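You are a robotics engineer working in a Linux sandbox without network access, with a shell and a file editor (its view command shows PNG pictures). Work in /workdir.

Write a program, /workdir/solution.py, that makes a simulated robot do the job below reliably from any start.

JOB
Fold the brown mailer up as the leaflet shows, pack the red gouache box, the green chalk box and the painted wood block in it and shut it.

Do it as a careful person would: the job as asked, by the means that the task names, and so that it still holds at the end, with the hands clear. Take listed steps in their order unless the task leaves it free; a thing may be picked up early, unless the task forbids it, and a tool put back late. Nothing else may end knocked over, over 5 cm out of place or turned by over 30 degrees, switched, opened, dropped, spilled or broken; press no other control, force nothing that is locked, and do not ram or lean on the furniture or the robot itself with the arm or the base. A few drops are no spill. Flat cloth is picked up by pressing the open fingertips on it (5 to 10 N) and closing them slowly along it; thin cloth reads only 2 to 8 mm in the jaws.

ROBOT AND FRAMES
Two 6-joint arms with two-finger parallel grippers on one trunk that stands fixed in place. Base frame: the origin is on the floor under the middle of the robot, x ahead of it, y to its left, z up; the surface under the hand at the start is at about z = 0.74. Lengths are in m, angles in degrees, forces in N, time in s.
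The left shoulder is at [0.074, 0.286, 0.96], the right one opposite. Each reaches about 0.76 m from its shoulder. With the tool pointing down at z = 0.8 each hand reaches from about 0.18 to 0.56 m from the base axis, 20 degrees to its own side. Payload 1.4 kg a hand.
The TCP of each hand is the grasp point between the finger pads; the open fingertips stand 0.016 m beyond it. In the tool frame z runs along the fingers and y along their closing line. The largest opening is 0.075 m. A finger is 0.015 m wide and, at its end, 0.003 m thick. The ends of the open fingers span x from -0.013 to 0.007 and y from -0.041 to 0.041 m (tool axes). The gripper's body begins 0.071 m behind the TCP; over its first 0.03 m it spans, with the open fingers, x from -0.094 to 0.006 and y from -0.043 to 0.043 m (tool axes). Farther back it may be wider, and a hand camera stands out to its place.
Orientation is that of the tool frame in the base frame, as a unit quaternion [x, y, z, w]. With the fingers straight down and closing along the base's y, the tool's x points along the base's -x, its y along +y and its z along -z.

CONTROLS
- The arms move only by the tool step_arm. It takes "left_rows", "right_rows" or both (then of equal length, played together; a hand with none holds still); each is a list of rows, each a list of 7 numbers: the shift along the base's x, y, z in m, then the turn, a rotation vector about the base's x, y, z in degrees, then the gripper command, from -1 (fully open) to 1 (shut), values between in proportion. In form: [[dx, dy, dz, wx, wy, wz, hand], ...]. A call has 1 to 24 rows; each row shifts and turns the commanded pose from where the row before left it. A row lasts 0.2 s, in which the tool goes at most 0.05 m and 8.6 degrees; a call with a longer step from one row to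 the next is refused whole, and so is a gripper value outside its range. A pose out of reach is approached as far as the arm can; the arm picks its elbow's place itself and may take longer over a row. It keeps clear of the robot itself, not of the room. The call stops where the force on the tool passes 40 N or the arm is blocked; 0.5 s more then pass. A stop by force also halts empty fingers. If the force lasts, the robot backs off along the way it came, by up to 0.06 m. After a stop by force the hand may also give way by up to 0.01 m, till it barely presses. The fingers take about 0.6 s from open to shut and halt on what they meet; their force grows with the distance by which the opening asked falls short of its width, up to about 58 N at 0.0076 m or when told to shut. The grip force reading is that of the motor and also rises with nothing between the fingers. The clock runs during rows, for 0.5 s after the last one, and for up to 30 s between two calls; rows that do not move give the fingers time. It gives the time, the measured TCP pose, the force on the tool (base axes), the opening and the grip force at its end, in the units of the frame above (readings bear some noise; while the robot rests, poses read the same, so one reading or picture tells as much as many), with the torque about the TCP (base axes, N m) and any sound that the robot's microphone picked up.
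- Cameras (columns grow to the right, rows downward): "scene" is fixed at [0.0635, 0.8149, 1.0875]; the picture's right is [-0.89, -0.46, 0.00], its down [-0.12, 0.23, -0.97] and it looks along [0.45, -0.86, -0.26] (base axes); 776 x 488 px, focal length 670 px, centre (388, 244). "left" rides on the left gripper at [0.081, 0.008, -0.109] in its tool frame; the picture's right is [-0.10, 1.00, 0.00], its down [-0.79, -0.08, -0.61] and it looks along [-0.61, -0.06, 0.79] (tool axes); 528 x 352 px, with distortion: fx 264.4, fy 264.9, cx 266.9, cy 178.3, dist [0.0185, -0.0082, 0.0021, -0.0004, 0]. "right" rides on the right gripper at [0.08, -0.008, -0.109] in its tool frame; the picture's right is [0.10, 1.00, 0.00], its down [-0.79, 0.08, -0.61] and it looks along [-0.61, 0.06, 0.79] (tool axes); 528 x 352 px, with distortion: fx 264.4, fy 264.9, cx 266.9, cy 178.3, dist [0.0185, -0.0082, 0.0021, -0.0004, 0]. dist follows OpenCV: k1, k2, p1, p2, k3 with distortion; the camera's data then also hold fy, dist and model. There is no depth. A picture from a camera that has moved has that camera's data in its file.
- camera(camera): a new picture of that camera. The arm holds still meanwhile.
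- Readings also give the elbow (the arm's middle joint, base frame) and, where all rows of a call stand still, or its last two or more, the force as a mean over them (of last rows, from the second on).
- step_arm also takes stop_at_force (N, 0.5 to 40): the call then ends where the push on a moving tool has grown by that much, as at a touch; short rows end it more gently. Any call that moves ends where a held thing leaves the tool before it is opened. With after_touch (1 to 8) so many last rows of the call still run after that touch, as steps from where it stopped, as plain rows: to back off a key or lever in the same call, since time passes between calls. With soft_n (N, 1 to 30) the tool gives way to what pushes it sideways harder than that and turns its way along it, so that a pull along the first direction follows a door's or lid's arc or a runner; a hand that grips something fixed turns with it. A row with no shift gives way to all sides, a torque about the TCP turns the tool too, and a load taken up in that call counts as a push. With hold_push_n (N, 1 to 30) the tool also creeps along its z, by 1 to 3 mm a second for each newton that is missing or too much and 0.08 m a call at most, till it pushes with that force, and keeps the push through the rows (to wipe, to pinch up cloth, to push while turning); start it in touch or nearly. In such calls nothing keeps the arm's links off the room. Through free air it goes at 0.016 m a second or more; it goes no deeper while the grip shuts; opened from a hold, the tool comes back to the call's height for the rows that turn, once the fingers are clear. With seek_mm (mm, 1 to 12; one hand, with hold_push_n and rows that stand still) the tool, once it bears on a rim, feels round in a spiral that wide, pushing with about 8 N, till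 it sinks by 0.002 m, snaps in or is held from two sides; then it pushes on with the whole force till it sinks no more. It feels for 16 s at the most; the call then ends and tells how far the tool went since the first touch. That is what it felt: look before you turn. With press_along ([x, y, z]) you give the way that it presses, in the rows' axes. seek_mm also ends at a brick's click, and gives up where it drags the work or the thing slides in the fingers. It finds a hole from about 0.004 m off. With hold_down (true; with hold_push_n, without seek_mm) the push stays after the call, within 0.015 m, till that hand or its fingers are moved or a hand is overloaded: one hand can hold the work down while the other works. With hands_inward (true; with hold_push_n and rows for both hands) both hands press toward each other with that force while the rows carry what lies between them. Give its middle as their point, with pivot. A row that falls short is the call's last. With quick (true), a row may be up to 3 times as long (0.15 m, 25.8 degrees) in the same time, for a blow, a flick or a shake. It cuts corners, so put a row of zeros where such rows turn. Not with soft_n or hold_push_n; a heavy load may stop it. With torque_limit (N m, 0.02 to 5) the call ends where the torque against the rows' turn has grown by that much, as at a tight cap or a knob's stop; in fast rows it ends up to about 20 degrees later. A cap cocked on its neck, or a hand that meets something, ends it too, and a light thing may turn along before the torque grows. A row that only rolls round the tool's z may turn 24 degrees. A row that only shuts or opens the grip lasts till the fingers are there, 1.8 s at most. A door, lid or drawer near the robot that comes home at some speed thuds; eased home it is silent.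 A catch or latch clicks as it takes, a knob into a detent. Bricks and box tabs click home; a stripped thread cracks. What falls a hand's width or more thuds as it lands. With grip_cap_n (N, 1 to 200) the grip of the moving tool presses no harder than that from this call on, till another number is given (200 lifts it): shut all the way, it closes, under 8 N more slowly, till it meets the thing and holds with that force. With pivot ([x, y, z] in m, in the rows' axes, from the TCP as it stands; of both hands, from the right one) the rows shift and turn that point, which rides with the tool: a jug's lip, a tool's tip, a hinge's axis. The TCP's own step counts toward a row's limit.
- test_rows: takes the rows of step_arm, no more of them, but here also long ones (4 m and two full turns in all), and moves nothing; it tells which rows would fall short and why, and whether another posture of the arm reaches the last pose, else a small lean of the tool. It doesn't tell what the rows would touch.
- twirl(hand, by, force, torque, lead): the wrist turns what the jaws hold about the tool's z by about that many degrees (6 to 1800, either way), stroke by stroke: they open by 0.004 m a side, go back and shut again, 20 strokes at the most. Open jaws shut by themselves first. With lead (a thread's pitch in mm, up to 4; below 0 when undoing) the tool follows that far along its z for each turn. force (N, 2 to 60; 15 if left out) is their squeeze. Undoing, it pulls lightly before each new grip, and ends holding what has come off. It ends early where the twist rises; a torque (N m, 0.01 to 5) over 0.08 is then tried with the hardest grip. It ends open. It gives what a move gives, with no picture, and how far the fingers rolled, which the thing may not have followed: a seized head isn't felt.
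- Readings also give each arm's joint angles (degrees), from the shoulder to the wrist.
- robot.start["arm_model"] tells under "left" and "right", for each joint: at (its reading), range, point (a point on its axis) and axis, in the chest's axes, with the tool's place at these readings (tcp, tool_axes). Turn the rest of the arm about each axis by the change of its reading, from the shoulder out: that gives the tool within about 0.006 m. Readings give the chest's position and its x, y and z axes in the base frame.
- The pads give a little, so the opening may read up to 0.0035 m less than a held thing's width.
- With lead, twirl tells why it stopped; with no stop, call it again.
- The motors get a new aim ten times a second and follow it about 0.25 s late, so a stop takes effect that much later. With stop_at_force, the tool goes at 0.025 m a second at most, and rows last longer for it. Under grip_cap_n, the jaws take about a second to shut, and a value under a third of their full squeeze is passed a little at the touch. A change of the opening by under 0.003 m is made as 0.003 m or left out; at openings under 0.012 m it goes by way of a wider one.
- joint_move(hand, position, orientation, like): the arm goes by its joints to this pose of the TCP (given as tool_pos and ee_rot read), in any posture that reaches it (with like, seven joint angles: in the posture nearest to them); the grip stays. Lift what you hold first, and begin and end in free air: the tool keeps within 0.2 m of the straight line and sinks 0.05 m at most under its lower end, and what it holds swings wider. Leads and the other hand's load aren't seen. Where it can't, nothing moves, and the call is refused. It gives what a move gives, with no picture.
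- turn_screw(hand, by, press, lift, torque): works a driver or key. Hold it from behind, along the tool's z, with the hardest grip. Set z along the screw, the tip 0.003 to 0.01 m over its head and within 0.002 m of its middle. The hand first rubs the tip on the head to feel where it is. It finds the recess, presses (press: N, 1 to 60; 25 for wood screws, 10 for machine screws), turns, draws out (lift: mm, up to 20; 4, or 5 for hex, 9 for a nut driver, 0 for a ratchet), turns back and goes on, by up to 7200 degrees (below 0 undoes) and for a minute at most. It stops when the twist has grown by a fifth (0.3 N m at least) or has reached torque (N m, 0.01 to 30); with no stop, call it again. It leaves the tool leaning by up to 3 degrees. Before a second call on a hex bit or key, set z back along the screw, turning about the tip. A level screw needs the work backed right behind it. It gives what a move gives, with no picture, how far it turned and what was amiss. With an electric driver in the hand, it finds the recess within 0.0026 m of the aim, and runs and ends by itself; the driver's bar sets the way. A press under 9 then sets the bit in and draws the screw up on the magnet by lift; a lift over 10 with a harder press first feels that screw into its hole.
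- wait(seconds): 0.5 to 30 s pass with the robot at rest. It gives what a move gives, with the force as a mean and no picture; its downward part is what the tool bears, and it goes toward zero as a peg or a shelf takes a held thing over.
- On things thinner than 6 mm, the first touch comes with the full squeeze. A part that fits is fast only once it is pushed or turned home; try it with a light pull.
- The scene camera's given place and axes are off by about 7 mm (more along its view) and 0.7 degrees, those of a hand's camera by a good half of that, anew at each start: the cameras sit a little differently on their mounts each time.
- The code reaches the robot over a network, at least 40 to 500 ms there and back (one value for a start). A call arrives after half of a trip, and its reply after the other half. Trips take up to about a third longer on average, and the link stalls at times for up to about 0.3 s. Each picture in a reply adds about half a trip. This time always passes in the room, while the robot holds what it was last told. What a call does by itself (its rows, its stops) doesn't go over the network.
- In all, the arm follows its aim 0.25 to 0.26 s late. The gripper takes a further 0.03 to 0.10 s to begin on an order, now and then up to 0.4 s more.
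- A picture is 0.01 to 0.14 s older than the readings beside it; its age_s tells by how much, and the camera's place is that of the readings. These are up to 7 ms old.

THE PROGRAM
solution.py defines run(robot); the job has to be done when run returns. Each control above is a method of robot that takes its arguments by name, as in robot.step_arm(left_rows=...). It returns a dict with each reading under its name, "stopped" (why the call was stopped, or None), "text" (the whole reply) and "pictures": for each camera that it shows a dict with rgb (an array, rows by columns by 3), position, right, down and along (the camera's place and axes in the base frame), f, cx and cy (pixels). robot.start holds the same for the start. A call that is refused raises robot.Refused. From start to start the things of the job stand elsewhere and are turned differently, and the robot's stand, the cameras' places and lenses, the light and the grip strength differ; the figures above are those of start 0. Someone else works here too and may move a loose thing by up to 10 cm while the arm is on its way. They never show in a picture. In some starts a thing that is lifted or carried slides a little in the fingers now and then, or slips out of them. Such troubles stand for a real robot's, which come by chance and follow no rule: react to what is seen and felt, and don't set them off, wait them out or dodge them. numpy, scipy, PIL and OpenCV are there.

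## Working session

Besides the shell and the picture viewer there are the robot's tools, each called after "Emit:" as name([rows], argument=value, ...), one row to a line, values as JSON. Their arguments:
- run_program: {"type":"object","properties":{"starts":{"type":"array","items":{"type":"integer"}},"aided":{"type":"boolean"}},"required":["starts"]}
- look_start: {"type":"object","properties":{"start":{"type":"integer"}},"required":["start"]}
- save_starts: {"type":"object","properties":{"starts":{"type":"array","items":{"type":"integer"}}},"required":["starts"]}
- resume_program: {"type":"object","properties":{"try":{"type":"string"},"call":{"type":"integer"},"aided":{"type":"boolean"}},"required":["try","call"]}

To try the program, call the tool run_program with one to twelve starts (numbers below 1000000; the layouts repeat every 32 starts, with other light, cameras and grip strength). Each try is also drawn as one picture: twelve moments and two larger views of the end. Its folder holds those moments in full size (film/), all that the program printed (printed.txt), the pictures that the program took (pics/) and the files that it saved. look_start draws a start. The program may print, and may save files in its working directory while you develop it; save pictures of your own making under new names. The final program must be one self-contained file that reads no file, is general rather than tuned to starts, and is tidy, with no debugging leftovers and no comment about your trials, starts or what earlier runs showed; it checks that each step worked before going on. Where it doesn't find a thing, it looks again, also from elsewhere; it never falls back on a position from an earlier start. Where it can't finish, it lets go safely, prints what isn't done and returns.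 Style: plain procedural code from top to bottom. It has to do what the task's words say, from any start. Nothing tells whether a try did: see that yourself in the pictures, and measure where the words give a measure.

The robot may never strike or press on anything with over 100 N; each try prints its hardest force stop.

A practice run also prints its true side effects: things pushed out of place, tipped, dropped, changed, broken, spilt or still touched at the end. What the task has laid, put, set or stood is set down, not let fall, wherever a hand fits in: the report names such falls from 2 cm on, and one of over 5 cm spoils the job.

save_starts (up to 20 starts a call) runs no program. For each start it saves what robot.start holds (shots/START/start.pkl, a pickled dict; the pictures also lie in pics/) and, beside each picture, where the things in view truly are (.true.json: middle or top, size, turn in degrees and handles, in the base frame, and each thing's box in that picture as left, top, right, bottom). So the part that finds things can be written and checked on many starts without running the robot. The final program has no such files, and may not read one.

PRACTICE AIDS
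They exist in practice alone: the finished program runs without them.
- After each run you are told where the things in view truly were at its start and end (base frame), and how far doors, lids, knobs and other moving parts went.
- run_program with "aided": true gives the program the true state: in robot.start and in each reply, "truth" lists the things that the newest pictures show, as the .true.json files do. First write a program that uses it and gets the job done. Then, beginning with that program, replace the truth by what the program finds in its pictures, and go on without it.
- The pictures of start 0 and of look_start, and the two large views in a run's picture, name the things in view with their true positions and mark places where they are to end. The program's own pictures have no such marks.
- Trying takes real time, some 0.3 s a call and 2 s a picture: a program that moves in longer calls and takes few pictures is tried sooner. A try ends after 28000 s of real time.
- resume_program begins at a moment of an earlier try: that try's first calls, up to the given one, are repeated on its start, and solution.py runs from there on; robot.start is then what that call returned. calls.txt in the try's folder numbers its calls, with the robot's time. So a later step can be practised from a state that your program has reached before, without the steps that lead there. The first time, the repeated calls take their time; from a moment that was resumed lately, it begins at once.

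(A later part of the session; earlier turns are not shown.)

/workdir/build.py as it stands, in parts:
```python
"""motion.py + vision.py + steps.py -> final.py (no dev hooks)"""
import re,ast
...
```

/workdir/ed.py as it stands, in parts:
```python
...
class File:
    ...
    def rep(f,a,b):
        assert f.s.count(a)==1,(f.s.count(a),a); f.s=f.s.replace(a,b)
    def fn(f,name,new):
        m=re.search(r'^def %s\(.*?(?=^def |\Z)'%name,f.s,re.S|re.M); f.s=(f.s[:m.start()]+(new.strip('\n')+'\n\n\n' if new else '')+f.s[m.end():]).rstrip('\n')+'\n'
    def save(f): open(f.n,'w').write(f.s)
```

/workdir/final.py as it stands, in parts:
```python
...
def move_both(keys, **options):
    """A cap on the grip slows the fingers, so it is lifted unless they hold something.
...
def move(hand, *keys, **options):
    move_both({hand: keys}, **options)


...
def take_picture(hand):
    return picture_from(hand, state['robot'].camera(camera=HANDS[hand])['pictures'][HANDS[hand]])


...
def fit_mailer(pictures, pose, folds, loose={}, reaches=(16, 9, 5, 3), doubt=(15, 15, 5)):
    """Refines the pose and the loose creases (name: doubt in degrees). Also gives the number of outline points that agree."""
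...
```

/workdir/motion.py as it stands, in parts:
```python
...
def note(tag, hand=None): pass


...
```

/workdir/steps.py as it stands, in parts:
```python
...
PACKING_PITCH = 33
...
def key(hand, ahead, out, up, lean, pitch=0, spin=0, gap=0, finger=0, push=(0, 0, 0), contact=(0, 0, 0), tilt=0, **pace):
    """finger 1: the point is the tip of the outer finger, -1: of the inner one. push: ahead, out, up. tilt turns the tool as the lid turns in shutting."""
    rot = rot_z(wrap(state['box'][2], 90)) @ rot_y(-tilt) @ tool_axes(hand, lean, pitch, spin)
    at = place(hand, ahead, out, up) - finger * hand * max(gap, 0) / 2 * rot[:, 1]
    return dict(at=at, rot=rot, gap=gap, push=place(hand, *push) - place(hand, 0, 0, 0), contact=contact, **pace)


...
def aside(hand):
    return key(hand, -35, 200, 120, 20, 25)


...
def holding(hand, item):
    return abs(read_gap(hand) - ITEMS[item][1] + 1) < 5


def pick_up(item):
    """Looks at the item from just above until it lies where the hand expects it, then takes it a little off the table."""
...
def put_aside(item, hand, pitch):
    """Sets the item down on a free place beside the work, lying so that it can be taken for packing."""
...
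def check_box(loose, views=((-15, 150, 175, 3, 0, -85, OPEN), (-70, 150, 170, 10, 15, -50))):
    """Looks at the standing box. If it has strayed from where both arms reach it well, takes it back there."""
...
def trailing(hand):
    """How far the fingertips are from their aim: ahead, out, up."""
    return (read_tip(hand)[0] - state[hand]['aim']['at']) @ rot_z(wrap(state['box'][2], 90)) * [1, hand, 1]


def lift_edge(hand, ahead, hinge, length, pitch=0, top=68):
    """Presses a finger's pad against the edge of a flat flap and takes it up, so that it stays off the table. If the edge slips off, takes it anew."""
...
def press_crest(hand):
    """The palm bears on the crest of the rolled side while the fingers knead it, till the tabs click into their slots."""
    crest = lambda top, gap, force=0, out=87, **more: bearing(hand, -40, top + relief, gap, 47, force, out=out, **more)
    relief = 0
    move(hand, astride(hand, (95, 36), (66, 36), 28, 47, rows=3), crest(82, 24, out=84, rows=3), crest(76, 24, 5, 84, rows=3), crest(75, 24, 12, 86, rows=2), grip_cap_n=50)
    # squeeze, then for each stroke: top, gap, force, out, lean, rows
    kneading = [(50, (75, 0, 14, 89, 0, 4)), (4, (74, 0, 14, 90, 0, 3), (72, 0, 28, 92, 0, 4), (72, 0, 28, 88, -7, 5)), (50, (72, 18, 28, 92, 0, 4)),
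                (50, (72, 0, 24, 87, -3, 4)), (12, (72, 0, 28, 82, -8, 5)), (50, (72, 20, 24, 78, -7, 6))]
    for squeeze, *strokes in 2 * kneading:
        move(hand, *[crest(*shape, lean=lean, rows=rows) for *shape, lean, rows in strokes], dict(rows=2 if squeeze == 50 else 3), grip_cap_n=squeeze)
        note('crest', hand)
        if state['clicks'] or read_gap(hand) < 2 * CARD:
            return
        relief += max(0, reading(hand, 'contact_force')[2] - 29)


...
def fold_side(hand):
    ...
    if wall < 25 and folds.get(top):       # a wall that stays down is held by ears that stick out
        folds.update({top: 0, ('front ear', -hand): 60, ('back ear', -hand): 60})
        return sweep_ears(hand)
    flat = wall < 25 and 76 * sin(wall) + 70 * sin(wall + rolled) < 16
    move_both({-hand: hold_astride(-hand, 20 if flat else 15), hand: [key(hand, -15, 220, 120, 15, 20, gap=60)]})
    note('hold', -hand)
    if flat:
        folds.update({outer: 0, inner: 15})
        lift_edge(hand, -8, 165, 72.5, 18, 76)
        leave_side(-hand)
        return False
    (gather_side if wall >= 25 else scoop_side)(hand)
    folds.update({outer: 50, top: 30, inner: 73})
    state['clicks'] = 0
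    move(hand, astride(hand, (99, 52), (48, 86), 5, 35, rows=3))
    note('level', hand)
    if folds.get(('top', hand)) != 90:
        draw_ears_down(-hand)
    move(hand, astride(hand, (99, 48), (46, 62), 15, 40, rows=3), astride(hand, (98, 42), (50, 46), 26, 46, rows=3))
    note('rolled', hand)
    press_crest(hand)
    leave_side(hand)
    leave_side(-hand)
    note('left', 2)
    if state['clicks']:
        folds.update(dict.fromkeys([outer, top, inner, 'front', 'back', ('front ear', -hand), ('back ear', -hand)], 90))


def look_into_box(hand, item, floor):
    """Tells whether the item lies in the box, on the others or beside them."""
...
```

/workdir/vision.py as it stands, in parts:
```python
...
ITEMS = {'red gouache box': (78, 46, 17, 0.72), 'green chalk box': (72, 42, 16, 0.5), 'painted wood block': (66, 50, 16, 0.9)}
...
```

```bash
cd /workdir; grep -v '^$' runs/065_start71/printed.txt | awk '/^== side-1/,0' | cut -c1-170 | head -120
```

```text
== side-1
249 532 look  
         agree 723/1 front 90/? back 92/? err[ 2.1  1.  -1.1] 
251 541 front  r e(0,3,-5) w1 F(0,1,6) g3 F=90 box(3,-2,0)
253 546 centred r e(-2,3,-4) w1 F(-1,0,-2) g0 box(4,-4,-1)
259 551 look   box(-3,-1,1)
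         agree 742/1 front 90/? back 92/? err[ 2.6  1.2 -0.5] 
260 557 hold   l e(-11,5,-5) w3 F(2,0,24) g50
261 562 press  r e(-2,8,-6) w3 F(-4,12,13) g61
263 570 top    r e(-11,1,-12) w2 F(-4,4,0) g60 B=85 box(13,11,12) tilt1
271 581 look   rW=38 box(-2,-2,1)
         agree 764/1 outer+1 -3/? inner+1 8/? err[ 2.   1.8 -0.9] 
273 590 front  l e(-1,-1,-1) w0 F(-1,1,3) g3 B=88 box(0,-1,1)
275 596 centred l e(1,0,0) w1 F(0,1,-1) g11 box(-2,-2,0)
281 600 look   box(-3,-1,1)
         agree 664/1 outer+1 0/0 inner+1 0/? err[ 3.3  0.7 -0.7] 
282 607 hold   l e(-11,6,-6) w3 F(1,0,25) g49
283 612 press  r e(-2,13,-6) w4 F(-4,12,13) g61
285 619 top    r e(-1,2,-11) w2 F(-2,4,0) g60 rI=6 box(1,1,4)
293 630 look   rW=46 T=6 box(-2,-2,0)
         agree 638/1 outer+1 -0/0 inner+1 6/? err[ 2.4  1.6 -0.4] 
294 637 hold   l e(-11,6,-6) w3 F(1,1,26) g50
295 642 press  r e(-2,12,-6) w3 F(-2,14,12) g61
297 649 top    r e(0,9,-8) w2 F(-1,7,2) g60 rI=54 rt=14
305 660 look   rI=25 rt=2 T=4 Lid=-1
         agree 708/1 outer+1 0/0 inner+1 25/25 err[ 2.4  1.3 -0.5] 
306 667 hold   l e(-6,2,-1) w2 F(2,0,22) g50
308 676 in     r e(27,24,4) w7 F(1,9,6) g57 rt=10 rI=38 rO=72 rfe=88 rW=106 box(13,12,12)
309 677 level  r e(20,-3,17) w5 F(0,1,0) g60 rt=12 rI=47 rO=88 box(15,13,13)
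310 678 rolled r e(4,-10,5) w3 F(-4,1,4) g48 rI=116 rt=14 rO=85 rfe=90 rW=86
312 683 STOP stopped in row 6 (left hand): the force on the tool passed its limit a rI=122 rO=90 rt=57 rbe=90
313 684 crest  r e(6,-13,5) w7 F(-2,2,10) g9 |90.4 57.7 121.8|
314 688 crest  r e(1,-15,-7) w4 F(-2,2,27) g18 rI=119 rt=60 |90.4 60.5 119.1|
315 690 crest  r e(-2,-14,-5) w3 F(2,-5,21) g18 rI=122 rt=52 F=88 |90.3 52.2 122.1| box(14,13,11)
316 692 crest  r e(-3,-12,-8) w4 F(-4,7,25) g13 rt=59 |90.4 58.9 120.6|
317 694 crest  r e(-4,-9,-9) w4 F(-2,4,30) g18 rI=120 |90.4 60.1 119.5|
318 697 crest  r e(1,-5,-7) w1 F(0,4,22) g23 F=85 |90.4 58.6 120.9|
319 698 STOP stopped in row 3 (left hand): the force on the tool passed its limit a box(12,12,6)
320 700 crest  r e(-6,-9,-7) w3 F(0,-5,11) g9 |90.4 58.8 120.7|
321 704 crest  r e(-10,-10,-13) w3 F(-9,1,31) g14 rI=114 rt=66 |90.4 66.3 113.6|
322 706 crest  r e(-10,-13,-11) w3 F(-3,-8,22) g19 rI=108 rt=64 |89.5 63.7 107.9|
323 708 crest  r e(-10,-8,-14) w4 F(-12,10,26) g9 rI=112 rt=68 |90.4 67.9 112.1|
324 711 crest  r e(-10,-5,-15) w4 F(-7,5,30) g16 rI=108 rt=72 |90.4 72.3 107.8|
325 714 crest  r e(-8,-1,-13) w3 F(-5,0,24) g20 rI=106 rt=74 |89.8 74.2 105.9|
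327 720 left   l e(1,8,-3) w3 F(2,-1,0) g0 r e(-3,7,-7) w3 F(0,0,-1) g0 rt=40 rI=75 rO=56 rW=84 box(13,6,7)
334 727 regain l e(-3,3,-2) w1 F(0,0,0) g0
335 728 regain r e(3,4,-5) w2 F(1,0,0) g0
335 728 look   box(-1,-1,1)
         agree 640/1 outer+1 52/56 inner+1 90/75 err[ 1.4  0.8 -0.5] 
337 736 front  l e(0,-1,-2) w0 F(-1,2,1) g3 F=89 box(2,0,2)
339 742 centred l e(-3,2,-2) w0 F(0,0,-1) g0 box(0,-1,1)
345 747 look   box(-2,-1,1)
         agree 652/1 outer+1 51/56 inner+1 84/75 err[ 2.3  1.2 -1.2] 
346 754 hold   l e(-7,4,-2) w2 F(1,0,21) g50
347 759 gather r e(-6,4,-7) w2 F(-2,2,-1) g65 rO=82 rW=91
348 760 level  r e(-4,1,-3) w1 F(-1,0,-2) g59 rI=74 rO=86 rW=111
349 762 rolled r e(0,-1,0) w0 F(-4,2,2) g46 rI=88 rt=46 rW=149 box(0,0,2)
351 767 crest  r e(0,0,0) w1 F(0,0,15) g9 rO=90 rI=105 rt=75 |90.0 75.4 104.9|
352 770 crest  r e(-5,-3,-6) w2 F(-4,2,27) g13 rI=86 rt=94 |90.4 94.1 86.3| [heard: click, click]
354 777 left   l e(2,6,-4) w3 F(2,0,0) g0 r e(-3,-1,-3) w1 F(2,-1,0) g0 rW=86 box(1,-5,3)
372 799 look   box(-3,-1,1)
         agree 626/1 outer+1 89/90 inner+1 99/86 err[ 2.5  1.2 -0.9] 
MARK side-1 call 372 real 1134
== red
375 802 look   box(-3,0,0)
         agree 407/1  err[ 2.8  0.1 -0.2] 
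379 809 hover  r e(-3,-3,-3) w1 F(3,1,-2) g75
         red g score 0.91 at [ 393.8 -385.1    1. ] err [-5.2 -4.1  0. ] grip [ 1.2 33. ]
380 816 grasp  r e(-2,2,-1) w1 F(-1,1,4) g45
382 822 carry  r e(3,-1,-4) w0 F(-2,2,1) g45 rW=95 box(0,100,9)
383 825 down   r e(36,-23,51) w10 F(-6,3,17) g46 rW=89 box(21,121,11)
386 831 inbox  r e(-1,-1,-3) w1 F(0,-1,-1) g73 rW=84 box(10,116,14)
         red g score 1.38 err [-2.2 -7.9 -2. ] from box [  16. -138.  -15.] [(8, 180)]
MARK red call 387 real 1172
== gre
390 836 look   Lid=1 box(-4,-2,0)
         agree 316/1  err[3.6 1.9 0. ] 
392 843 front  l e(-3,1,-3) w1 F(0,0,4) g3 box(-3,0,1)
394 852 centred l e(-1,1,-2) w0 F(0,-1,-1) g0 box(0,2,1)
397 853 look   box(-4,-3,-1)
         agree 336/1  err[4.4 2.6 1.1] 
401 861 hover  r e(-2,-2,-3) w1 F(3,0,-1) g75
         green score 0.92 at [ 511.6 -360.1    0.5] err [-3.4 -3.1 -0.5] grip [ 1.1 33. ]
402 868 grasp  r e(-3,1,-3) w1 F(-1,0,4) g41
404 874 carry  r e(0,1,-2) w0 F(-1,2,-1) g41 rW=94 box(3,98,7)
405 877 down   r e(30,-28,46) w10 F(-4,2,15) g42 rW=86 box(32,129,8)
408 883 inbox  r e(-3,0,-2) w1 F(0,-1,-2) g75 lt=92 box(20,121,6)
         green score 1.99 err [-1.6 -7.4 -2. ] from box [  -3. -129.   -6.] [(8, 180)]
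MARK gre call 409 real 1236
== pai
412 888 look   box(-3,-1,0)
         agree 327/1  err[ 3.5  1.1 -0.3] 
414 896 front  l e(-3,2,-3) w1 F(0,0,2) g3
416 904 centred l e(3,-1,-2) w1 F(0,0,-2) g10 box(1,0,2)
419 905 look   box(-4,-4,0)
         agree 355/1  err[3.8 3.7 0. ] 
424 915 hover  l e(-2,0,-2) w0 F(-2,0,0) g75
         paint score 0.82 at [390.4 424.6  92.3] err [ 7.4 -3.4 -0.7] grip [92. 33.]
425 922 grasp  l e(-3,1,-4) w1 F(1,0,4) g50
428 931 carry  l e(-1,1,-5) w0 F(-2,3,-1) g50
429 934 down   l e(-2,2,-4) w1 F(-1,-1,0) g50
432 940 inbox  l e(0,0,-3) w1 F(-1,-1,-2) g74 Lid=-1
         paint score 1.01 err [ 0.8  1.7 -2. ] from box [2. 4. 0.] [(11, 0)]
MARK pai call 433 real 1297
== tuck
440 949 look   box(-2,-2,1)
         agree 775/1 tuck 1/4 err[ 2.2  2.1 -1. ] 
442 959 clamp  r e(-3,2,-7) w1 F(-1,1,1) g0 rW=92 box(2,10,4)
Trying again: the fingers missed the lid
455 977 look   rW=86 box(-3,-1,0)
         agree 839/1 tuck 6/4 err[ 3.3  0.7 -0.1] 
457 986 front  l e(-1,1,-4) w1 F(0,0,5) g3 box(0,0,1)
459 992 centred l e(0,0,-2) w1 F(1,-1,-3) g0 box(0,2,1)
466 996 look   box(-2,-2,1)
         agree 844/1 tuck 7/4 err[ 2.3  2.  -0.5] 
468 1006 clamp  r e(-1,2,-6) w1 F(-1,1,1) g0 rW=92 box(3,10,5)
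Trying again: the fingers missed the lid
481 1024 look   rW=86 box(-2,0,1)
         agree 838/1 tuck 7/4 err[ 2.2  0.1 -0.6] 
483 1031 front  l e(-2,1,-4) w1 F(0,2,4) g3 box(0,1,2)
```

```bash
cd /workdir; cat > lifts.py <<'E'
import sys,glob,re
for d in sorted(glob.glob('runs/%s_start*'%sys.argv[1])):
    L=[l for l in open(d+'/printed.txt').read().split('\n') if l.strip()]; job=None; o=''
    for l in L:
        if l.startswith('=='):
            job=l[3:]
            if job.startswith('side'): o+='\n   %s:'%job[4:]
        elif job and job.startswith('side'):
            t=l.split()
            if len(t)>2 and t[2]=='press': o+=' P'+re.search(r'e(\(.*?\))',l)[1]
            if len(t)>2 and t[2]=='top':
                o+='T'+re.search(r'e(\(.*?\))',l)[1]+''.join(re.findall(r'I=(\d+)',l))
                b=re.search(r'box(\(.*?\))',l); o+=('b'+b[1] if b else '')
            o+=''.join(' '+w for w in re.findall(r'[lr]W=-?\d+',l))
            if len(t)>2 and t[2]=='rolled': o+=' R'
            if 'click' in l: o+='!'
    print(d[-2:]+o[2:].replace('\n   ','\n   '))
E
python3 lifts.py 065; echo; python3 lifts.py 063 | cut -c1-260
```

```text
57  +1: P(-5,1,-3)T(0,-8,-7)16b(6,-5,0) P(-3,6,-4)T(-2,-3,-6)64 R!
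   -1: P(-8,0,-6)T(-1,-4,-6)19b(7,1,3) R!
69  +1: P(-6,5,-4)T(-4,-4,-6)19b(5,-6,0) R!
   -1: P(-6,9,-6)T(5,2,0)60b(6,2,3) R!
70  +1: P(-4,8,-4)T(-2,-7,-9)17 lW=-3 R!
   -1: P(-4,4,-4)T(-2,-6,-8)18b(-2,1,2) rW=-1 R!
71  +1: P(-6,14,-6)T(-1,-6,-6)17b(0,-4,1) R!
   -1: P(-2,8,-6)T(-11,1,-12)b(13,11,12) rW=38 P(-2,13,-6)T(-1,2,-11)6b(1,1,4) rW=46 P(-2,12,-6)T(0,9,-8)54 rW=106 rW=86 R rW=84 rW=91 rW=111 rW=149 R! rW=86
72  +1: P(-5,6,-5)T(-5,-5,-9)18b(9,-3,0) R R!
   -1: P(-6,6,-5)T(-1,-4,-8)18b(9,4,2) R!
73  +1: P(-3,4,-3)T(-3,6,-5)55 lW=-2 R!
   -1: P(-7,-6,-3)T(0,-7,-6)14b(6,2,3) P(-9,3,-5)T(8,-56,-2)53b(6,4,2) P(-7,3,-5)T(9,-57,-2)52 P(-8,4,-5)T(10,-58,-3)54 R!
74  +1: P(-6,0,-3)T(-3,-9,-7)12 P(-6,4,-4)T(-6,1,-6)64 lW=-3 R!
   -1: P(-5,1,-3)T(-3,-7,-8)18b(-4,2,1) R!
75  +1: P(-10,-4,-5)T(-7,6,-3)56 lW=-2 R lW=-3 lW=-2 R R!
   -1: P(-6,11,-5)T(3,4,-2)55b(4,4,2) R!
76  +1: P(-9,1,-5)T(-3,5,-4)55b(5,-5,-2) R R R!
   -1: P(-7,-3,-4)T(-1,-7,-7)16b(5,1,2) R!
77  +1: P(-6,9,-3)T(0,-8,-7)16b(2,-7,0) P(-5,6,-3)T(4,-55,-2)54 P(-5,9,-3)T(5,-56,-2)54 R!
   -1: P(-12,2,-6)T(-2,5,-2)56b(4,2,3) R!
78  +1: P(-5,-1,-3)T(-2,-8,-5)16 P(-6,1,-4)T(2,-54,-1)67 P(-4,3,-4)T(1,-54,-1)66 R lW=-2 R!
   -1: P(-3,10,-4)T(7,-1,-3)61b(2,4,2) R!
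79  +1: P(-7,7,-5)T(-5,-3,-5)19 R!
   -1: P(-3,12,-4)T(6,-1,-2)62b(1,-3,2) R!

57
58  +1: P(-4,12,-4)T(-3,-11,-9)7 P(-3,12,-5)T(-3,2,-5)62b(-1,-2,0) R!
   -1: P(-5,9,-4)T(-2,7,-3)56b(-1,0,1) R!
59  +1: P(-4,5,-4)T(3,-7,-7)15b(5,-9,1) P(-6,6,-5)T(4,-4,-4)60b(7,-8,0) R!
   -1: P(-9,-1,-5)T(-1,-12,-7)b(5,-2,2) P(-11,1,-5)T(19,-66,3)b(7,0,3) P(-8,11,-6)T(20,-66,3) P(-9,10,-6)T(-3,-11,-7)b(4,4,3) P(-9,10,-6)T(16,-63,0)b(7,6,5) P(-10,11,-7)T(16,-62,1) P(-9,6,-5)T(-2,-10,-6)b(6,1,3) P(-11,-2,-4)T(18,-65,3) P(-11,7,-6)T(18,-65,4) P
60  +1: P(-5,8,-3)T(-4,-12,-8)7 P(-6,9,-4)T(-5,2,-5)63b(-2,-3,-1) R!
   -1: P(-4,12,-4)T(-4,9,-3)55 R!
61  +1: P(-7,4,-3)T(-1,-13,-5)b(2,-3,-1) P(-8,2,-3)T(-1,-14,-5) P(-8,7,-4)T(15,-64,4)2 P(-8,5,-4)T(2,-10,-4)16b(2,-4,-1) P(-7,2,-4)T(-4,-4,-5)64 R!
   -1: P(-7,7,-4)T(-1,-6,-6)17 R!
62  +1: P(-5,11,-2)T(-6,6,-2)56 lW=-2 R lW=-3 lW=-2 R!
   -1: P(-4,14,-4)T(-3,8,-1)54 R!
63  +1: P(-9,-2,-3)T(15,-64,2)b(1,0,1) P(-9,11,-5)T(-3,-9,-6)8 P(-8,0,-4)T(-8,0,-4)61 lW=-3 R!
   -1: P(-3,12,-3)T(-2,7,-3)58 R!
64  +1: P(-9,-7,-2)T(2,-8,-5)18b(5,-7,0) P(-5,8,-4)T(-1,-4,-4)59 R!
   -1: P(-7,5,-5)T(-3,-10,-7)8b(5,3,1) P(-7,9,-6)T(-3,1,-5)56b(6,6,2) R!
65  +1: P(-7,8,-3)T(14,-67,1)b(0,-1,2) P(-7,8,-3)T(-5,5,-4)56 lW=-2 R R!
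   -1: P(-5,1,-3)T(-2,-10,-8)10 P(-4,-1,-3)T(-2,-4,-5)67 R!
66  +1: P(-7,3,-3)T(0,-12,-5)7b(3,-4,0) P(-7,-2,-3)T(-6,-3,-4)64 lW=-3 R R!
   -1: P(-7,4,-6)T(-1,-13,-7)9b(3,1,2) P(-6,7,-6)T(-3,-2,-6)65b(5,4,4) R!
67  +1: P(-5,8,-3)T(-3,-9,-7)10b(0,-1,1) P(-4,3,-2)T(-3,-3,-4)68 lW=-2 R lW=-1 R R!
   -1: P(-6,-4,-4)T(-4,-10,-9)b(2,1,2) P(-8,1,-5)T(-3,-11,-8)7b(3,3,3) P(-7,8,-6)T(-2,-2,-5)63b(6,5,4) R!
68  +1: P(-3,14,-3)T(-5,10,-4)51b(-2,-1,1) lW=-3 R!
   -1: P(-4,10,-5)T(-3,6,-3)57 R!
```

```bash
cd /workdir; grep -v '^$' runs/065_start76/printed.txt | awk '/^== side\+1/,/^== side-1/' | cut -c1-190 | head -70; python3 mv1.py 2>&1 | tail -5; cat mv1.py | head -20
```

```text
== side+1
214 448 look  
         agree 809/1 front 77/? back 80/? err[-2.2  1.4  0.7] 
215 454 hold   r e(-8,5,-6) w3 F(-3,-3,28) g50
216 460 press  l e(-9,1,-5) w2 F(-3,11,12) g60
218 467 top    l e(-3,5,-4) w1 F(-2,4,2) g60 lI=55 lt=14 box(5,-5,-2)
226 478 look   lI=25 lt=0 box(2,-1,-1)
         agree 787/1 outer-1 -0/? inner-1 23/25 err[-2.4  0.6  0.9] 
227 485 hold   r e(-2,3,-1) w1 F(-2,-1,22) g50
229 494 in     l e(-3,1,0) w1 F(0,1,3) g58 lt=8 lI=43 lO=90 lfe=89 lbe=89
230 496 level  l e(3,-5,8) w3 F(0,0,-1) g61 lt=12 lI=57 lO=92 lfe=96 lbe=97
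232 500 drag   r e(2,3,-1) w1 F(-1,2,5) g28 lI=60 rfe=100 lbe=91 B=78
234 505 stroke r e(7,1,2) w2 F(-2,1,17) g3 rbe=92 rfe=91 lfe=94 B=89
235 507 rolled l e(0,-5,0) w1 F(-3,2,3) g48 lI=117 lO=89
236 510 STOP stopped in row 11 (left hand): the held thing left the tool; the comma lI=126 lt=35 lfe=90
238 513 crest  l e(3,-1,3) w2 F(-2,-1,17) g8 lI=122 lt=57 |90.4 57.3 122.2|
239 517 crest  l e(-2,-2,-4) w1 F(-5,1,30) g13 lI=118 lt=62 |90.3 61.9 117.8|
240 519 crest  l e(-1,-5,0) w2 F(1,-5,23) g18 lI=106 lt=64 |89.4 64.1 105.9|
241 520 crest  l e(-2,-1,-4) w1 F(-7,7,27) g9 lI=113 lt=67 |90.1 67.3 112.7|
242 523 crest  l e(-3,1,-5) w1 F(-4,3,31) g14 |90.4 67.8 112.2|
243 525 crest  l e(0,0,-2) w1 F(-2,1,24) g20 lI=106 |90.3 67.4 105.9|
244 527 crest  l e(1,0,-2) w1 F(7,-4,10) g8 lI=117 lt=62 |90.2 62.5 117.3|
245 530 crest  l e(-4,-4,-8) w1 F(-3,3,28) g13 lI=109 lt=71 |90.4 71.4 108.6|
246 533 crest  l e(-2,-6,-3) w2 F(3,-5,21) g18 lI=98 lt=74 |89.3 74.1 98.4|
247 535 crest  l e(-2,-1,-6) w1 F(-6,6,25) g9 lI=109 lt=71 |90.4 71.3 108.8|
248 537 crest  l e(-3,0,-8) w1 F(-4,5,29) g14 lI=105 lt=75 |90.4 74.8 105.4|
249 540 crest  l e(-1,1,-6) w1 F(-2,2,26) g20 lI=103 |90.3 76.1 103.1|
251 546 left   l e(-3,2,-7) w1 F(1,-1,-1) g0 r e(-1,9,-9) w2 F(3,0,0) g0 lt=70 rfe=83 lI=108 rbe=87 box(2,-3,-1)
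258 554 regain l e(-2,2,-4) w1 F(2,-1,1) g0
259 554 regain r e(-4,3,-5) w1 F(1,-1,0) g0
259 554 look   box(1,-3,-1)
         agree 661/1 outer-1 97/90 inner-1 120/108 err[-1.4  3.   0.9] 
260 561 hold   r e(-5,4,-2) w1 F(-1,-2,19) g50 F=82
261 566 gather l e(-4,1,-5) w1 F(0,0,-2) g67
262 567 level  l e(3,-1,3) w2 F(0,1,-1) g61 lt=44 lI=74 lO=83 lbe=88 F=80
264 571 drag   r e(2,1,0) w1 F(-2,1,6) g28 lI=68 lt=42 rfe=91 rbe=82 lO=62 lfe=88 F=88 B=70 box(7,-15,2)
266 576 stroke r e(11,6,7) w4 F(-5,3,23) g0 lO=72 lbe=86 F=92 box(10,-5,-1)
267 577 rolled l e(14,-5,19) w4 F(-6,5,9) g49 lI=102 lt=10 rfe=97 lO=84 lbe=92 box(17,-7,-6)
269 583 STOP stopped in row 6 (left hand): the arm was blocked; the commanded pose  rfe=99 lt=43 lI=62 lO=86 box(19,-7,-7)
270 584 STOP stopped in row 4 (left hand): the arm was blocked; the commanded pose  lt=45 lbe=88 lI=61
Trying again: a move was cut short: stopped in row 4 (left hand): the arm was blocked; the commanded pose is now the measured one
277 597 regain l e(-1,-1,-4) w2 F(0,0,-1) g16 lt=29 lI=70 rfe=94 rbe=78 lO=51 box(17,-6,-6)
278 598 regain r e(-3,2,-3) w1 F(-3,-1,-2) g17
284 604 look   F=80 box(1,0,-1)
         agree 707/1 outer-1 47/51 inner-1 75/70 err[-1.5 -0.4  0.5] 
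286 612 front  r e(-2,2,-5) w1 F(0,1,1) g3 F=90 box(0,-3,-2)
288 618 centred r e(-4,3,-4) w1 F(0,0,-2) g12 box(4,-4,-1)
294 623 look   box(2,0,0)
         agree 708/1 outer-1 46/50 inner-1 75/70 err[-1.9 -0.4  0.4] 
295 629 hold   r e(-6,4,-2) w1 F(-1,-1,20) g50 F=80
296 635 gather l e(-2,3,-6) w2 F(0,2,-2) g65 lO=79 tilt1
297 636 level  l e(0,0,0) w1 F(-1,2,-2) g62 lO=81 rO=2 tilt2
299 640 drag   r e(0,5,-1) w1 F(-3,2,6) g28 lI=74 lO=69 F=92 box(4,-8,1)
301 645 stroke r e(4,5,-1) w1 F(0,3,18) g3 rbe=93 rO=0 B=83
302 646 rolled l e(-2,-7,3) w2 F(-3,1,3) g48 lI=97 lt=32 lO=84
304 651 crest  l e(-1,-6,1) w1 F(-1,-2,15) g9 lO=90 lI=113 lbe=90 lt=67 |90.2 66.6 113.3|
305 655 crest  l e(-5,-7,-4) w2 F(-5,3,30) g13 lI=110 lt=70 |90.0 70.1 110.0|
306 657 crest  l e(-5,-11,-1) w3 F(0,-6,22) g18 |89.8 69.7 109.0|
307 658 crest  l e(-4,-5,-4) w2 F(-6,4,25) g9 lfe=90 |90.4 70.8 109.3|
308 661 crest  l e(-5,-5,-6) w2 F(-7,4,28) g13 lI=96 lt=84 |90.4 84.2 96.2| [heard: click, click]
310 668 left   l e(-4,0,-1) w0 F(3,-1,1) g0 r e(-1,1,-2) w1 F(3,-1,0) g0 rfe=89 lt=90 rbe=88 lI=89
316 674 look   box(1,-3,0)
         agree 823/1 outer-1 93/90 inner-1 84/89 err[-0.6  3.3  0.2] 
MARK side+1 call 316 real 1038
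== side-1
063_start64: r@045(0) p@052(0) r@333 g@347(0) p@361
063_start65: r@046(55) r@049 g@056(0) r@364 g@378 p@392(0)
063_start66: r@045(0) g@052(0) r@374 g@388 p@402(0)
063_start67: r@039(0) g@046(0) r@377 g@398 p@413(0)
063_start68: r@039(0) g@046(0) r@304 g@318 g@321 p@336(1)
import glob,pickle,re,numpy as np
np.set_printoptions(precision=0,suppress=True)
for d in sorted(glob.glob('runs/06[23]_start*')):
    n=int(d.split('start')[1])%32
    import json
    T={}
    for f in glob.glob('shots/%d/**/*.true.json'%n,recursive=True):
        j=json.load(open(f)); j=j if isinstance(j,list) else j.get('things',j)
        for t in [t for t in j if 'centre' in t]: T[t['name']]=np.array([t['centre'][0]*1000,t['centre'][1]*1000])
    o=d[5:]+':'; seen=set()
    for f in sorted(glob.glob(d+'/item*.pics')):
        p,item,t,st=pickle.load(open(f,'rb'))
        o+=' %s@%s'%(item[0],f[-8:-5])+('' if item in seen or t is None else '(%.0f)'%np.hypot(*(t[:2]-T[item]))); seen.add(item)
    print(o)
```

```bash
cd /workdir; cat > crest.py <<'E'
import sys,glob,re
for d in sorted(glob.glob('runs/%s_start*'%sys.argv[1])):
    L=[l for l in open(d+'/printed.txt').read().split('\n') if l.strip()]; job=None; o=''; cur={}
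    for l in L:
        for k,v in re.findall(r' (\w+)=(-?\d+)',l): cur[k]=v
        if l.startswith('=='): job=l[3:]
        elif job and job.startswith('side'):
            t=l.split()
            if len(t)>2 and t[2]=='rolled': o+='\n%s %s F%s B%s e%s:'%(d[-2:],job[4:],cur.get('F'),cur.get('B'),re.search(r'e(\(.*?\))',l)[1])
            if len(t)>2 and t[2]=='crest':
                m=re.search(r'\|(\S+) (\S+) (\S+)\|',l); o+=' %s'%(m[2].split('.')[0] if m else '?')
            if len(t)>2 and t[2]=='STOP': o+=' S'+('f' if 'force' in l else 'b' if 'blocked' in l else '')
            if 'click' in l: o+='!'
    print(o[1:])
E
python3 crest.py 065; python3 crest.py 063 | grep +1
```

```text
57 +1 F77 B90 e(-2,-5,0): S 56 68 73 70 74 76 70 81!
57 -1 F90 B90 e(0,-5,2): 56 94!
69 +1 F76 B88 e(1,-5,2): S 56 67 72 71 78 82!
69 -1 F91 B88 e(2,-3,1): S 56 91!
70 +1 F77 B91 e(-2,-6,0): S 55 67 71 69 70 70 62 88!
70 -1 F91 B89 e(2,-6,4): 57 91!
71 +1 F77 B90 e(-2,-6,2): 56 94!
71 -1 F90 B88 e(4,-10,5): Sf 57 60 52 58 60 58 Sf 58 66 63 67 72 74
71 -1 F89 B88 e(0,-1,0): 75 94!
72 +1 F80 B70 e(-1,-6,2): 30 33 34 39 38 39 39 37 39 46 44 47
72 +1 F80 B85 e(-4,-6,-4): 69 91!
72 -1 F90 B88 e(1,-4,2): 56 87!
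73 +1 F77 B91 e(-1,-8,2): S 55 67 Sf 69 71 80!
73 -1 F90 B90 e(2,-7,3): S 56 94!
74 +1 F75 B92 e(0,-8,6): 55 67 70 76 82!
74 -1 F91 B89 e(1,-5,2): 57 94!
75 +1 F77 B91 e(-3,-5,1): S 55 60 64 67 68 69 60 67 70 70 70 72
75 +1 F79 B88 e(-2,-10,9): S 58 60 53 60 60 57 57 60 53 60 60 55
75 +1 F77 B88 e(-3,-6,0): 57 65 69 70 75 76 71 81!
75 -1 F91 B88 e(0,-7,2): S 56 86!
76 +1 F76 B89 e(0,-5,0): S 57 61 64 67 67 67 62 71 74 71 74 76
76 +1 F92 B70 e(14,-5,19): Sb Sb
76 +1 F92 B83 e(-2,-7,3): 66 70 69 70 84!
76 -1 F92 B88 e(3,-3,4): 57 94!
77 +1 F80 B86 e(0,-6,4): 57 94!
77 -1 F88 B88 e(1,-3,4): 56 94!
78 +1 F77 B91 e(1,-4,4): 56 61 62 65 65 69 64 67 71 69 69 69
78 +1 F79 B89 e(0,-6,4): 69 80!
78 -1 F89 B89 e(0,-7,-1): S 57 94!
79 +1 F92 B86 e(-2,-6,2): S 56 64 68 69 74 74 70 79!
79 -1 F90 B88 e(0,-6,2): S 55 94!
58 +1 F92 B89 e(-1,-5,0): 56 94!
59 +1 F76 B87 e(4,-4,3): S S 51 58 58 64 68 69 62 79!
60 +1 F92 B87 e(-1,-5,0): 57 77 81!
61 +1 F76 B89 e(1,-6,3): S 56 61 64 68 69 69 60 74 79 81!
62 +1 F76 B91 e(-1,-7,2): S 56 64 69 69 70 Sf Sf
62 +1 F80 B90 e(-1,-8,1): 68 74 Sf 70 Sf 69 78 Sf 82!
63 +1 F76 B92 e(1,-7,5): S 56 65 71 69 70 70 63 79!
64 +1 F77 B88 e(-1,-3,-1): S 57 94!
65 +1 F76 B91 e(-1,-6,2): S 56 65 Sf 70 Sf 68 69 Sf Sf
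65 +1 F76 B90 e(-2,-8,2): 61 67 Sf 73 Sf 68 76 Sf 81!
66 +1 F77 B91 e(-1,-5,3): 55 60 61 65 66 70 63 67 71 70 75 78
66 +1 F91 B91 e(-3,-1,-2): 68 80!
67 +1 F91 B91 e(2,-7,3): S 56 61 62 65 65 69 60 67 67 69 69 70
67 +1 F80 B92 e(20,0,25): 31
67 +1 F92 B88 e(-3,-5,-1): 73 94!
68 +1 F76 B91 e(2,-5,2): 55 68 72 70 80!
```

```bash
cd /workdir; cp steps.py steps_065.py; cat ed.py; cat > p.py <<'E'
from ed import File
f=File('steps.py')
f.rep("lift_edge(hand, -8, 165, 72.5, 18, 76)","lift_edge(hand, -10, 165, 72.5, 25, 76)")
f.rep("in 2 * kneading:","in 3 * kneading:")
f.rep("""    note('rolled', hand)
    press_crest(hand)
""","""    note('rolled', hand)
    if np.linalg.norm(trailing(hand)) < 18:
        press_crest(hand)
""")
f.fn('pack','''def box_in_place(hand):
    move(hand, key(hand, -70, 200, 190, 15, 15, -50))
    pose, _, agreeing = fit_mailer([take_picture(hand)], state['box'], state['folds'])
    note('still %d %s' % (agreeing, pose - state['box']))
    return agreeing > 40 and np.hypot(*(pose - state['box'])[:2]) < 18


def pack(item, floor):
    """Lays the item in the middle of the box, on what lies there already."""
    check_box([], [(-70, 150, 170, 10, 15, -50)])
    if item in state['packed'] and any(look_into_box(hand, item, floor) for hand in HANDS):
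        return True
    hand, pitch = pick_up(item)
    if pitch == PACKING_PITCH:
        carrying = lambda ahead, out, up, **pace: key(hand, ahead, out, up, 0, PACKING_PITCH, **pace)
        way = [carrying(-25, 190, 35, step=25), carrying(-25, 165, 97), carrying(-25, 0, 97, step=25), carrying(0, 0, 92)]
        move(hand, dict(rot=way[0]['rot']), *way)
        note('carry', hand)
        if box_in_place(-hand):
            state['packed'].add(item)
            move(hand, carrying(0, 0, floor + 22, step=15), carrying(0, 0, floor + 5, step=3), dict(rows=2))
            note('down', hand)
            move(hand, dict(gap=ITEMS[item][1] + 24), dict(rows=2), key(hand, -5, 0, 100, 0, PACKING_PITCH, gap=OPEN), aside(hand))
            return False
        move(hand, *way[::-1])
    put_aside(item, hand, pitch)
''')
f.save()
E
python3 p.py; grep -n "def box_in_place" -A32 steps.py | head -5
```

```text
import re
class File:
    def __init__(f,n): f.n=n; f.s=open(n).read()
    def rep(f,a,b):
        assert f.s.count(a)==1,(f.s.count(a),a); f.s=f.s.replace(a,b)
    def fn(f,name,new):
        m=re.search(r'^def %s\(.*?(?=^def |\Z)'%name,f.s,re.S|re.M); f.s=(f.s[:m.start()]+(new.strip('\n')+'\n\n\n' if new else '')+f.s[m.end():]).rstrip('\n')+'\n'
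    def save(f): open(f.n,'w').write(f.s)
748:def box_in_place(hand):
749-    move(hand, key(hand, -70, 200, 190, 15, 15, -50))
750-    pose, _, agreeing = fit_mailer([take_picture(hand)], state['box'], state['folds'])
751-    note('still %d %s' % (agreeing, pose - state['box']))
752-    return agreeing > 40 and np.hypot(*(pose - state['box'])[:2]) < 18
```

```bash
cd /workdir; cat > p.py <<'E'
from ed import File
f=File('steps.py')
f.rep("""    move(hand, key(hand, -70, 200, 190, 15, 15, -50))
    pose, _, agreeing = fit_mailer([take_picture(hand)]""","""    pose, _, agreeing = fit_mailer([take_picture(hand)]""")
f.fn('pack','''def pack(item, floor):
    """Lays the item in the middle of the box, on what lies there already. The other hand's camera watches the box meanwhile."""
    check_box([], [(-70, 150, 170, 10, 15, -50)])
    if item in state['packed'] and any(look_into_box(hand, item, floor) for hand in HANDS):
        return True
    hand, pitch = pick_up(item)
    if pitch == PACKING_PITCH:
        carrying = lambda ahead, out, up, **pace: key(hand, ahead, out, up, 0, PACKING_PITCH, **pace)
        way = [carrying(-25, 190, 35, step=25), carrying(-25, 165, 97), carrying(-25, 0, 97, step=25), carrying(0, 0, 92)]
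        move_both({hand: [dict(rot=way[0]['rot']), *way], -hand: [key(-hand, -70, 200, 190, 15, 15, -50)]})
        note('carry', hand)
        if not holding(hand, item) or box_in_place(-hand):
            state['packed'].add(item)
            if holding(hand, item):
                move(hand, carrying(0, 0, floor + 22, step=15), carrying(0, 0, floor + 5, step=3), dict(rows=2))
                note('down', hand)
            move(hand, dict(gap=ITEMS[item][1] + 24), dict(rows=2), key(hand, -5, 0, 100, 0, PACKING_PITCH, gap=OPEN), aside(hand))
            return False
        move(hand, *way[::-1])
    put_aside(item, hand, pitch)
''')
f.save()
E
python3 p.py; time ./drys 3 6; for n in 3 6; do grep -v '^$' /tmp/d$n.txt | awk '/^== red/,/^== tuck/' | grep -E "carry|still|down|inbox|score" | cut -c1-150; done
```

```text
--- 3: MARK shut call 403 real 238
236 471 centred r e(0,2,1) w0 F(0,0,0) g15 F=85 box(5,0,0)  {rf1|F 7 rf-1|F 9} <>
         agree 738/1 tuck 4/27 err[-1.4  1.2  0.1]  WRONG tuck
         agree 802/1 tuck 54/69 err[-1.   1.1  0.6]  WRONG tuck
         agree 774/1 wing-1 66/104 err[-0.3  1.8  0.1]  WRONG wing-1
         agree 705/1 wing+1 125/104 err[-0.9  1.3  0.2]  WRONG wing+1
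412 798 end    F=84 B=91 Lid=90 T=89 rbe=90 rfe=90 rO=90 rt=90 rI=90 rW=104 lbe=90 lfe=90 lO=90 lt=90 lI=90 lW=104 box(0,-1,0)  {} <>
--- 6: MARK failed call 368 real 194
Trying again: the fingers missed the front wall
Trying again: the fingers missed the front wall
Trying again: the fingers missed the front wall
Trying again: the fingers missed the front wall
Trying again: the fingers missed the front wall
Trying again: the fingers missed the front wall
Trying again: the fingers missed the front wall
Trying again: the fingers missed the front wall
    raise Trouble(what)
motion.Trouble: locking the left side
         red g score 1.28 at [ 394.6 -368.5    0.2] err [ 1.5 -1.2  0. ] grip [ 0. 33.]
285 563 carry  r e(2,2,-4) w0 F(0,0,0) g46 CLEAR40  {rf1|red gouache box 12 rf-1|red gouache box 12} <>
286 563 still 207 [ 0.1  0.1 -0.3]  {rf1|red gouache box 12 rf-1|red gouache box 6} <>
287 567 down   r e(3,1,2) w0 F(0,0,0) g46  {rf1|red gouache box 12 rf-1|red gouache box 12} <base|red gouache box 4>
293 575 inbox  l e(-2,-1,-2) w1 F(0,0,0) g75  {} <>
         red g score 1.32 err [ 1.4  4.4 -5.5] from box [ 1.7 -2.7 -0.1] [(12, 0)]
         green score 1.90 at [ 485.  -431.8   -0.2] err [ 0.  -0.2 -0.1] grip [ 0. 33.]
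303 600 carry  r e(2,2,-4) w0 F(0,0,0) g42 CLEAR41  {rf1|green chalk box 12 rf-1|green chalk box 13} <>
304 600 still 208 [-2.4  0.1 -0.6]  {rf1|green chalk box 6 rf-1|green chalk box 12} <>
305 603 down   r e(2,2,2) w0 F(-1,0,2) g42  {rf1|green chalk box 12 rf-1|green chalk box 12} <>
311 611 inbox  l e(-2,-1,-2) w1 F(0,0,0) g75  {} <>
         green score 1.98 err [1.5 6.2 0.2] from box [ 4.6 -4.5  0.2] [(28, 0)]
         paint score 1.00 at [465.  423.5 102.2] err [-1.  -0.5  0.2] grip [102.  33.]
323 642 carry  l e(2,3,-4) w0 F(0,0,0) g50  {lf1|painted wood block 12 lf-1|painted wood block 12} <>
324 642 still 202 [-1.   0.5  0.3]  {lf1|painted wood block 12 lf-1|painted wood block 12} <>
325 644 down   l e(4,-1,4) w1 F(0,1,2) g50  {lf1|painted wood block 12 lf-1|painted wood block 12} <>
331 652 inbox  l e(-2,-1,-2) w1 F(0,0,0) g75 CLEAR43  {} <>
         paint score 1.08 err [1.7 4.9 0. ] from box [4.6 2.1 0.4] [(44, 0)]
real	4m2.032s
user	7m4.023s
sys	0m0.474s
```

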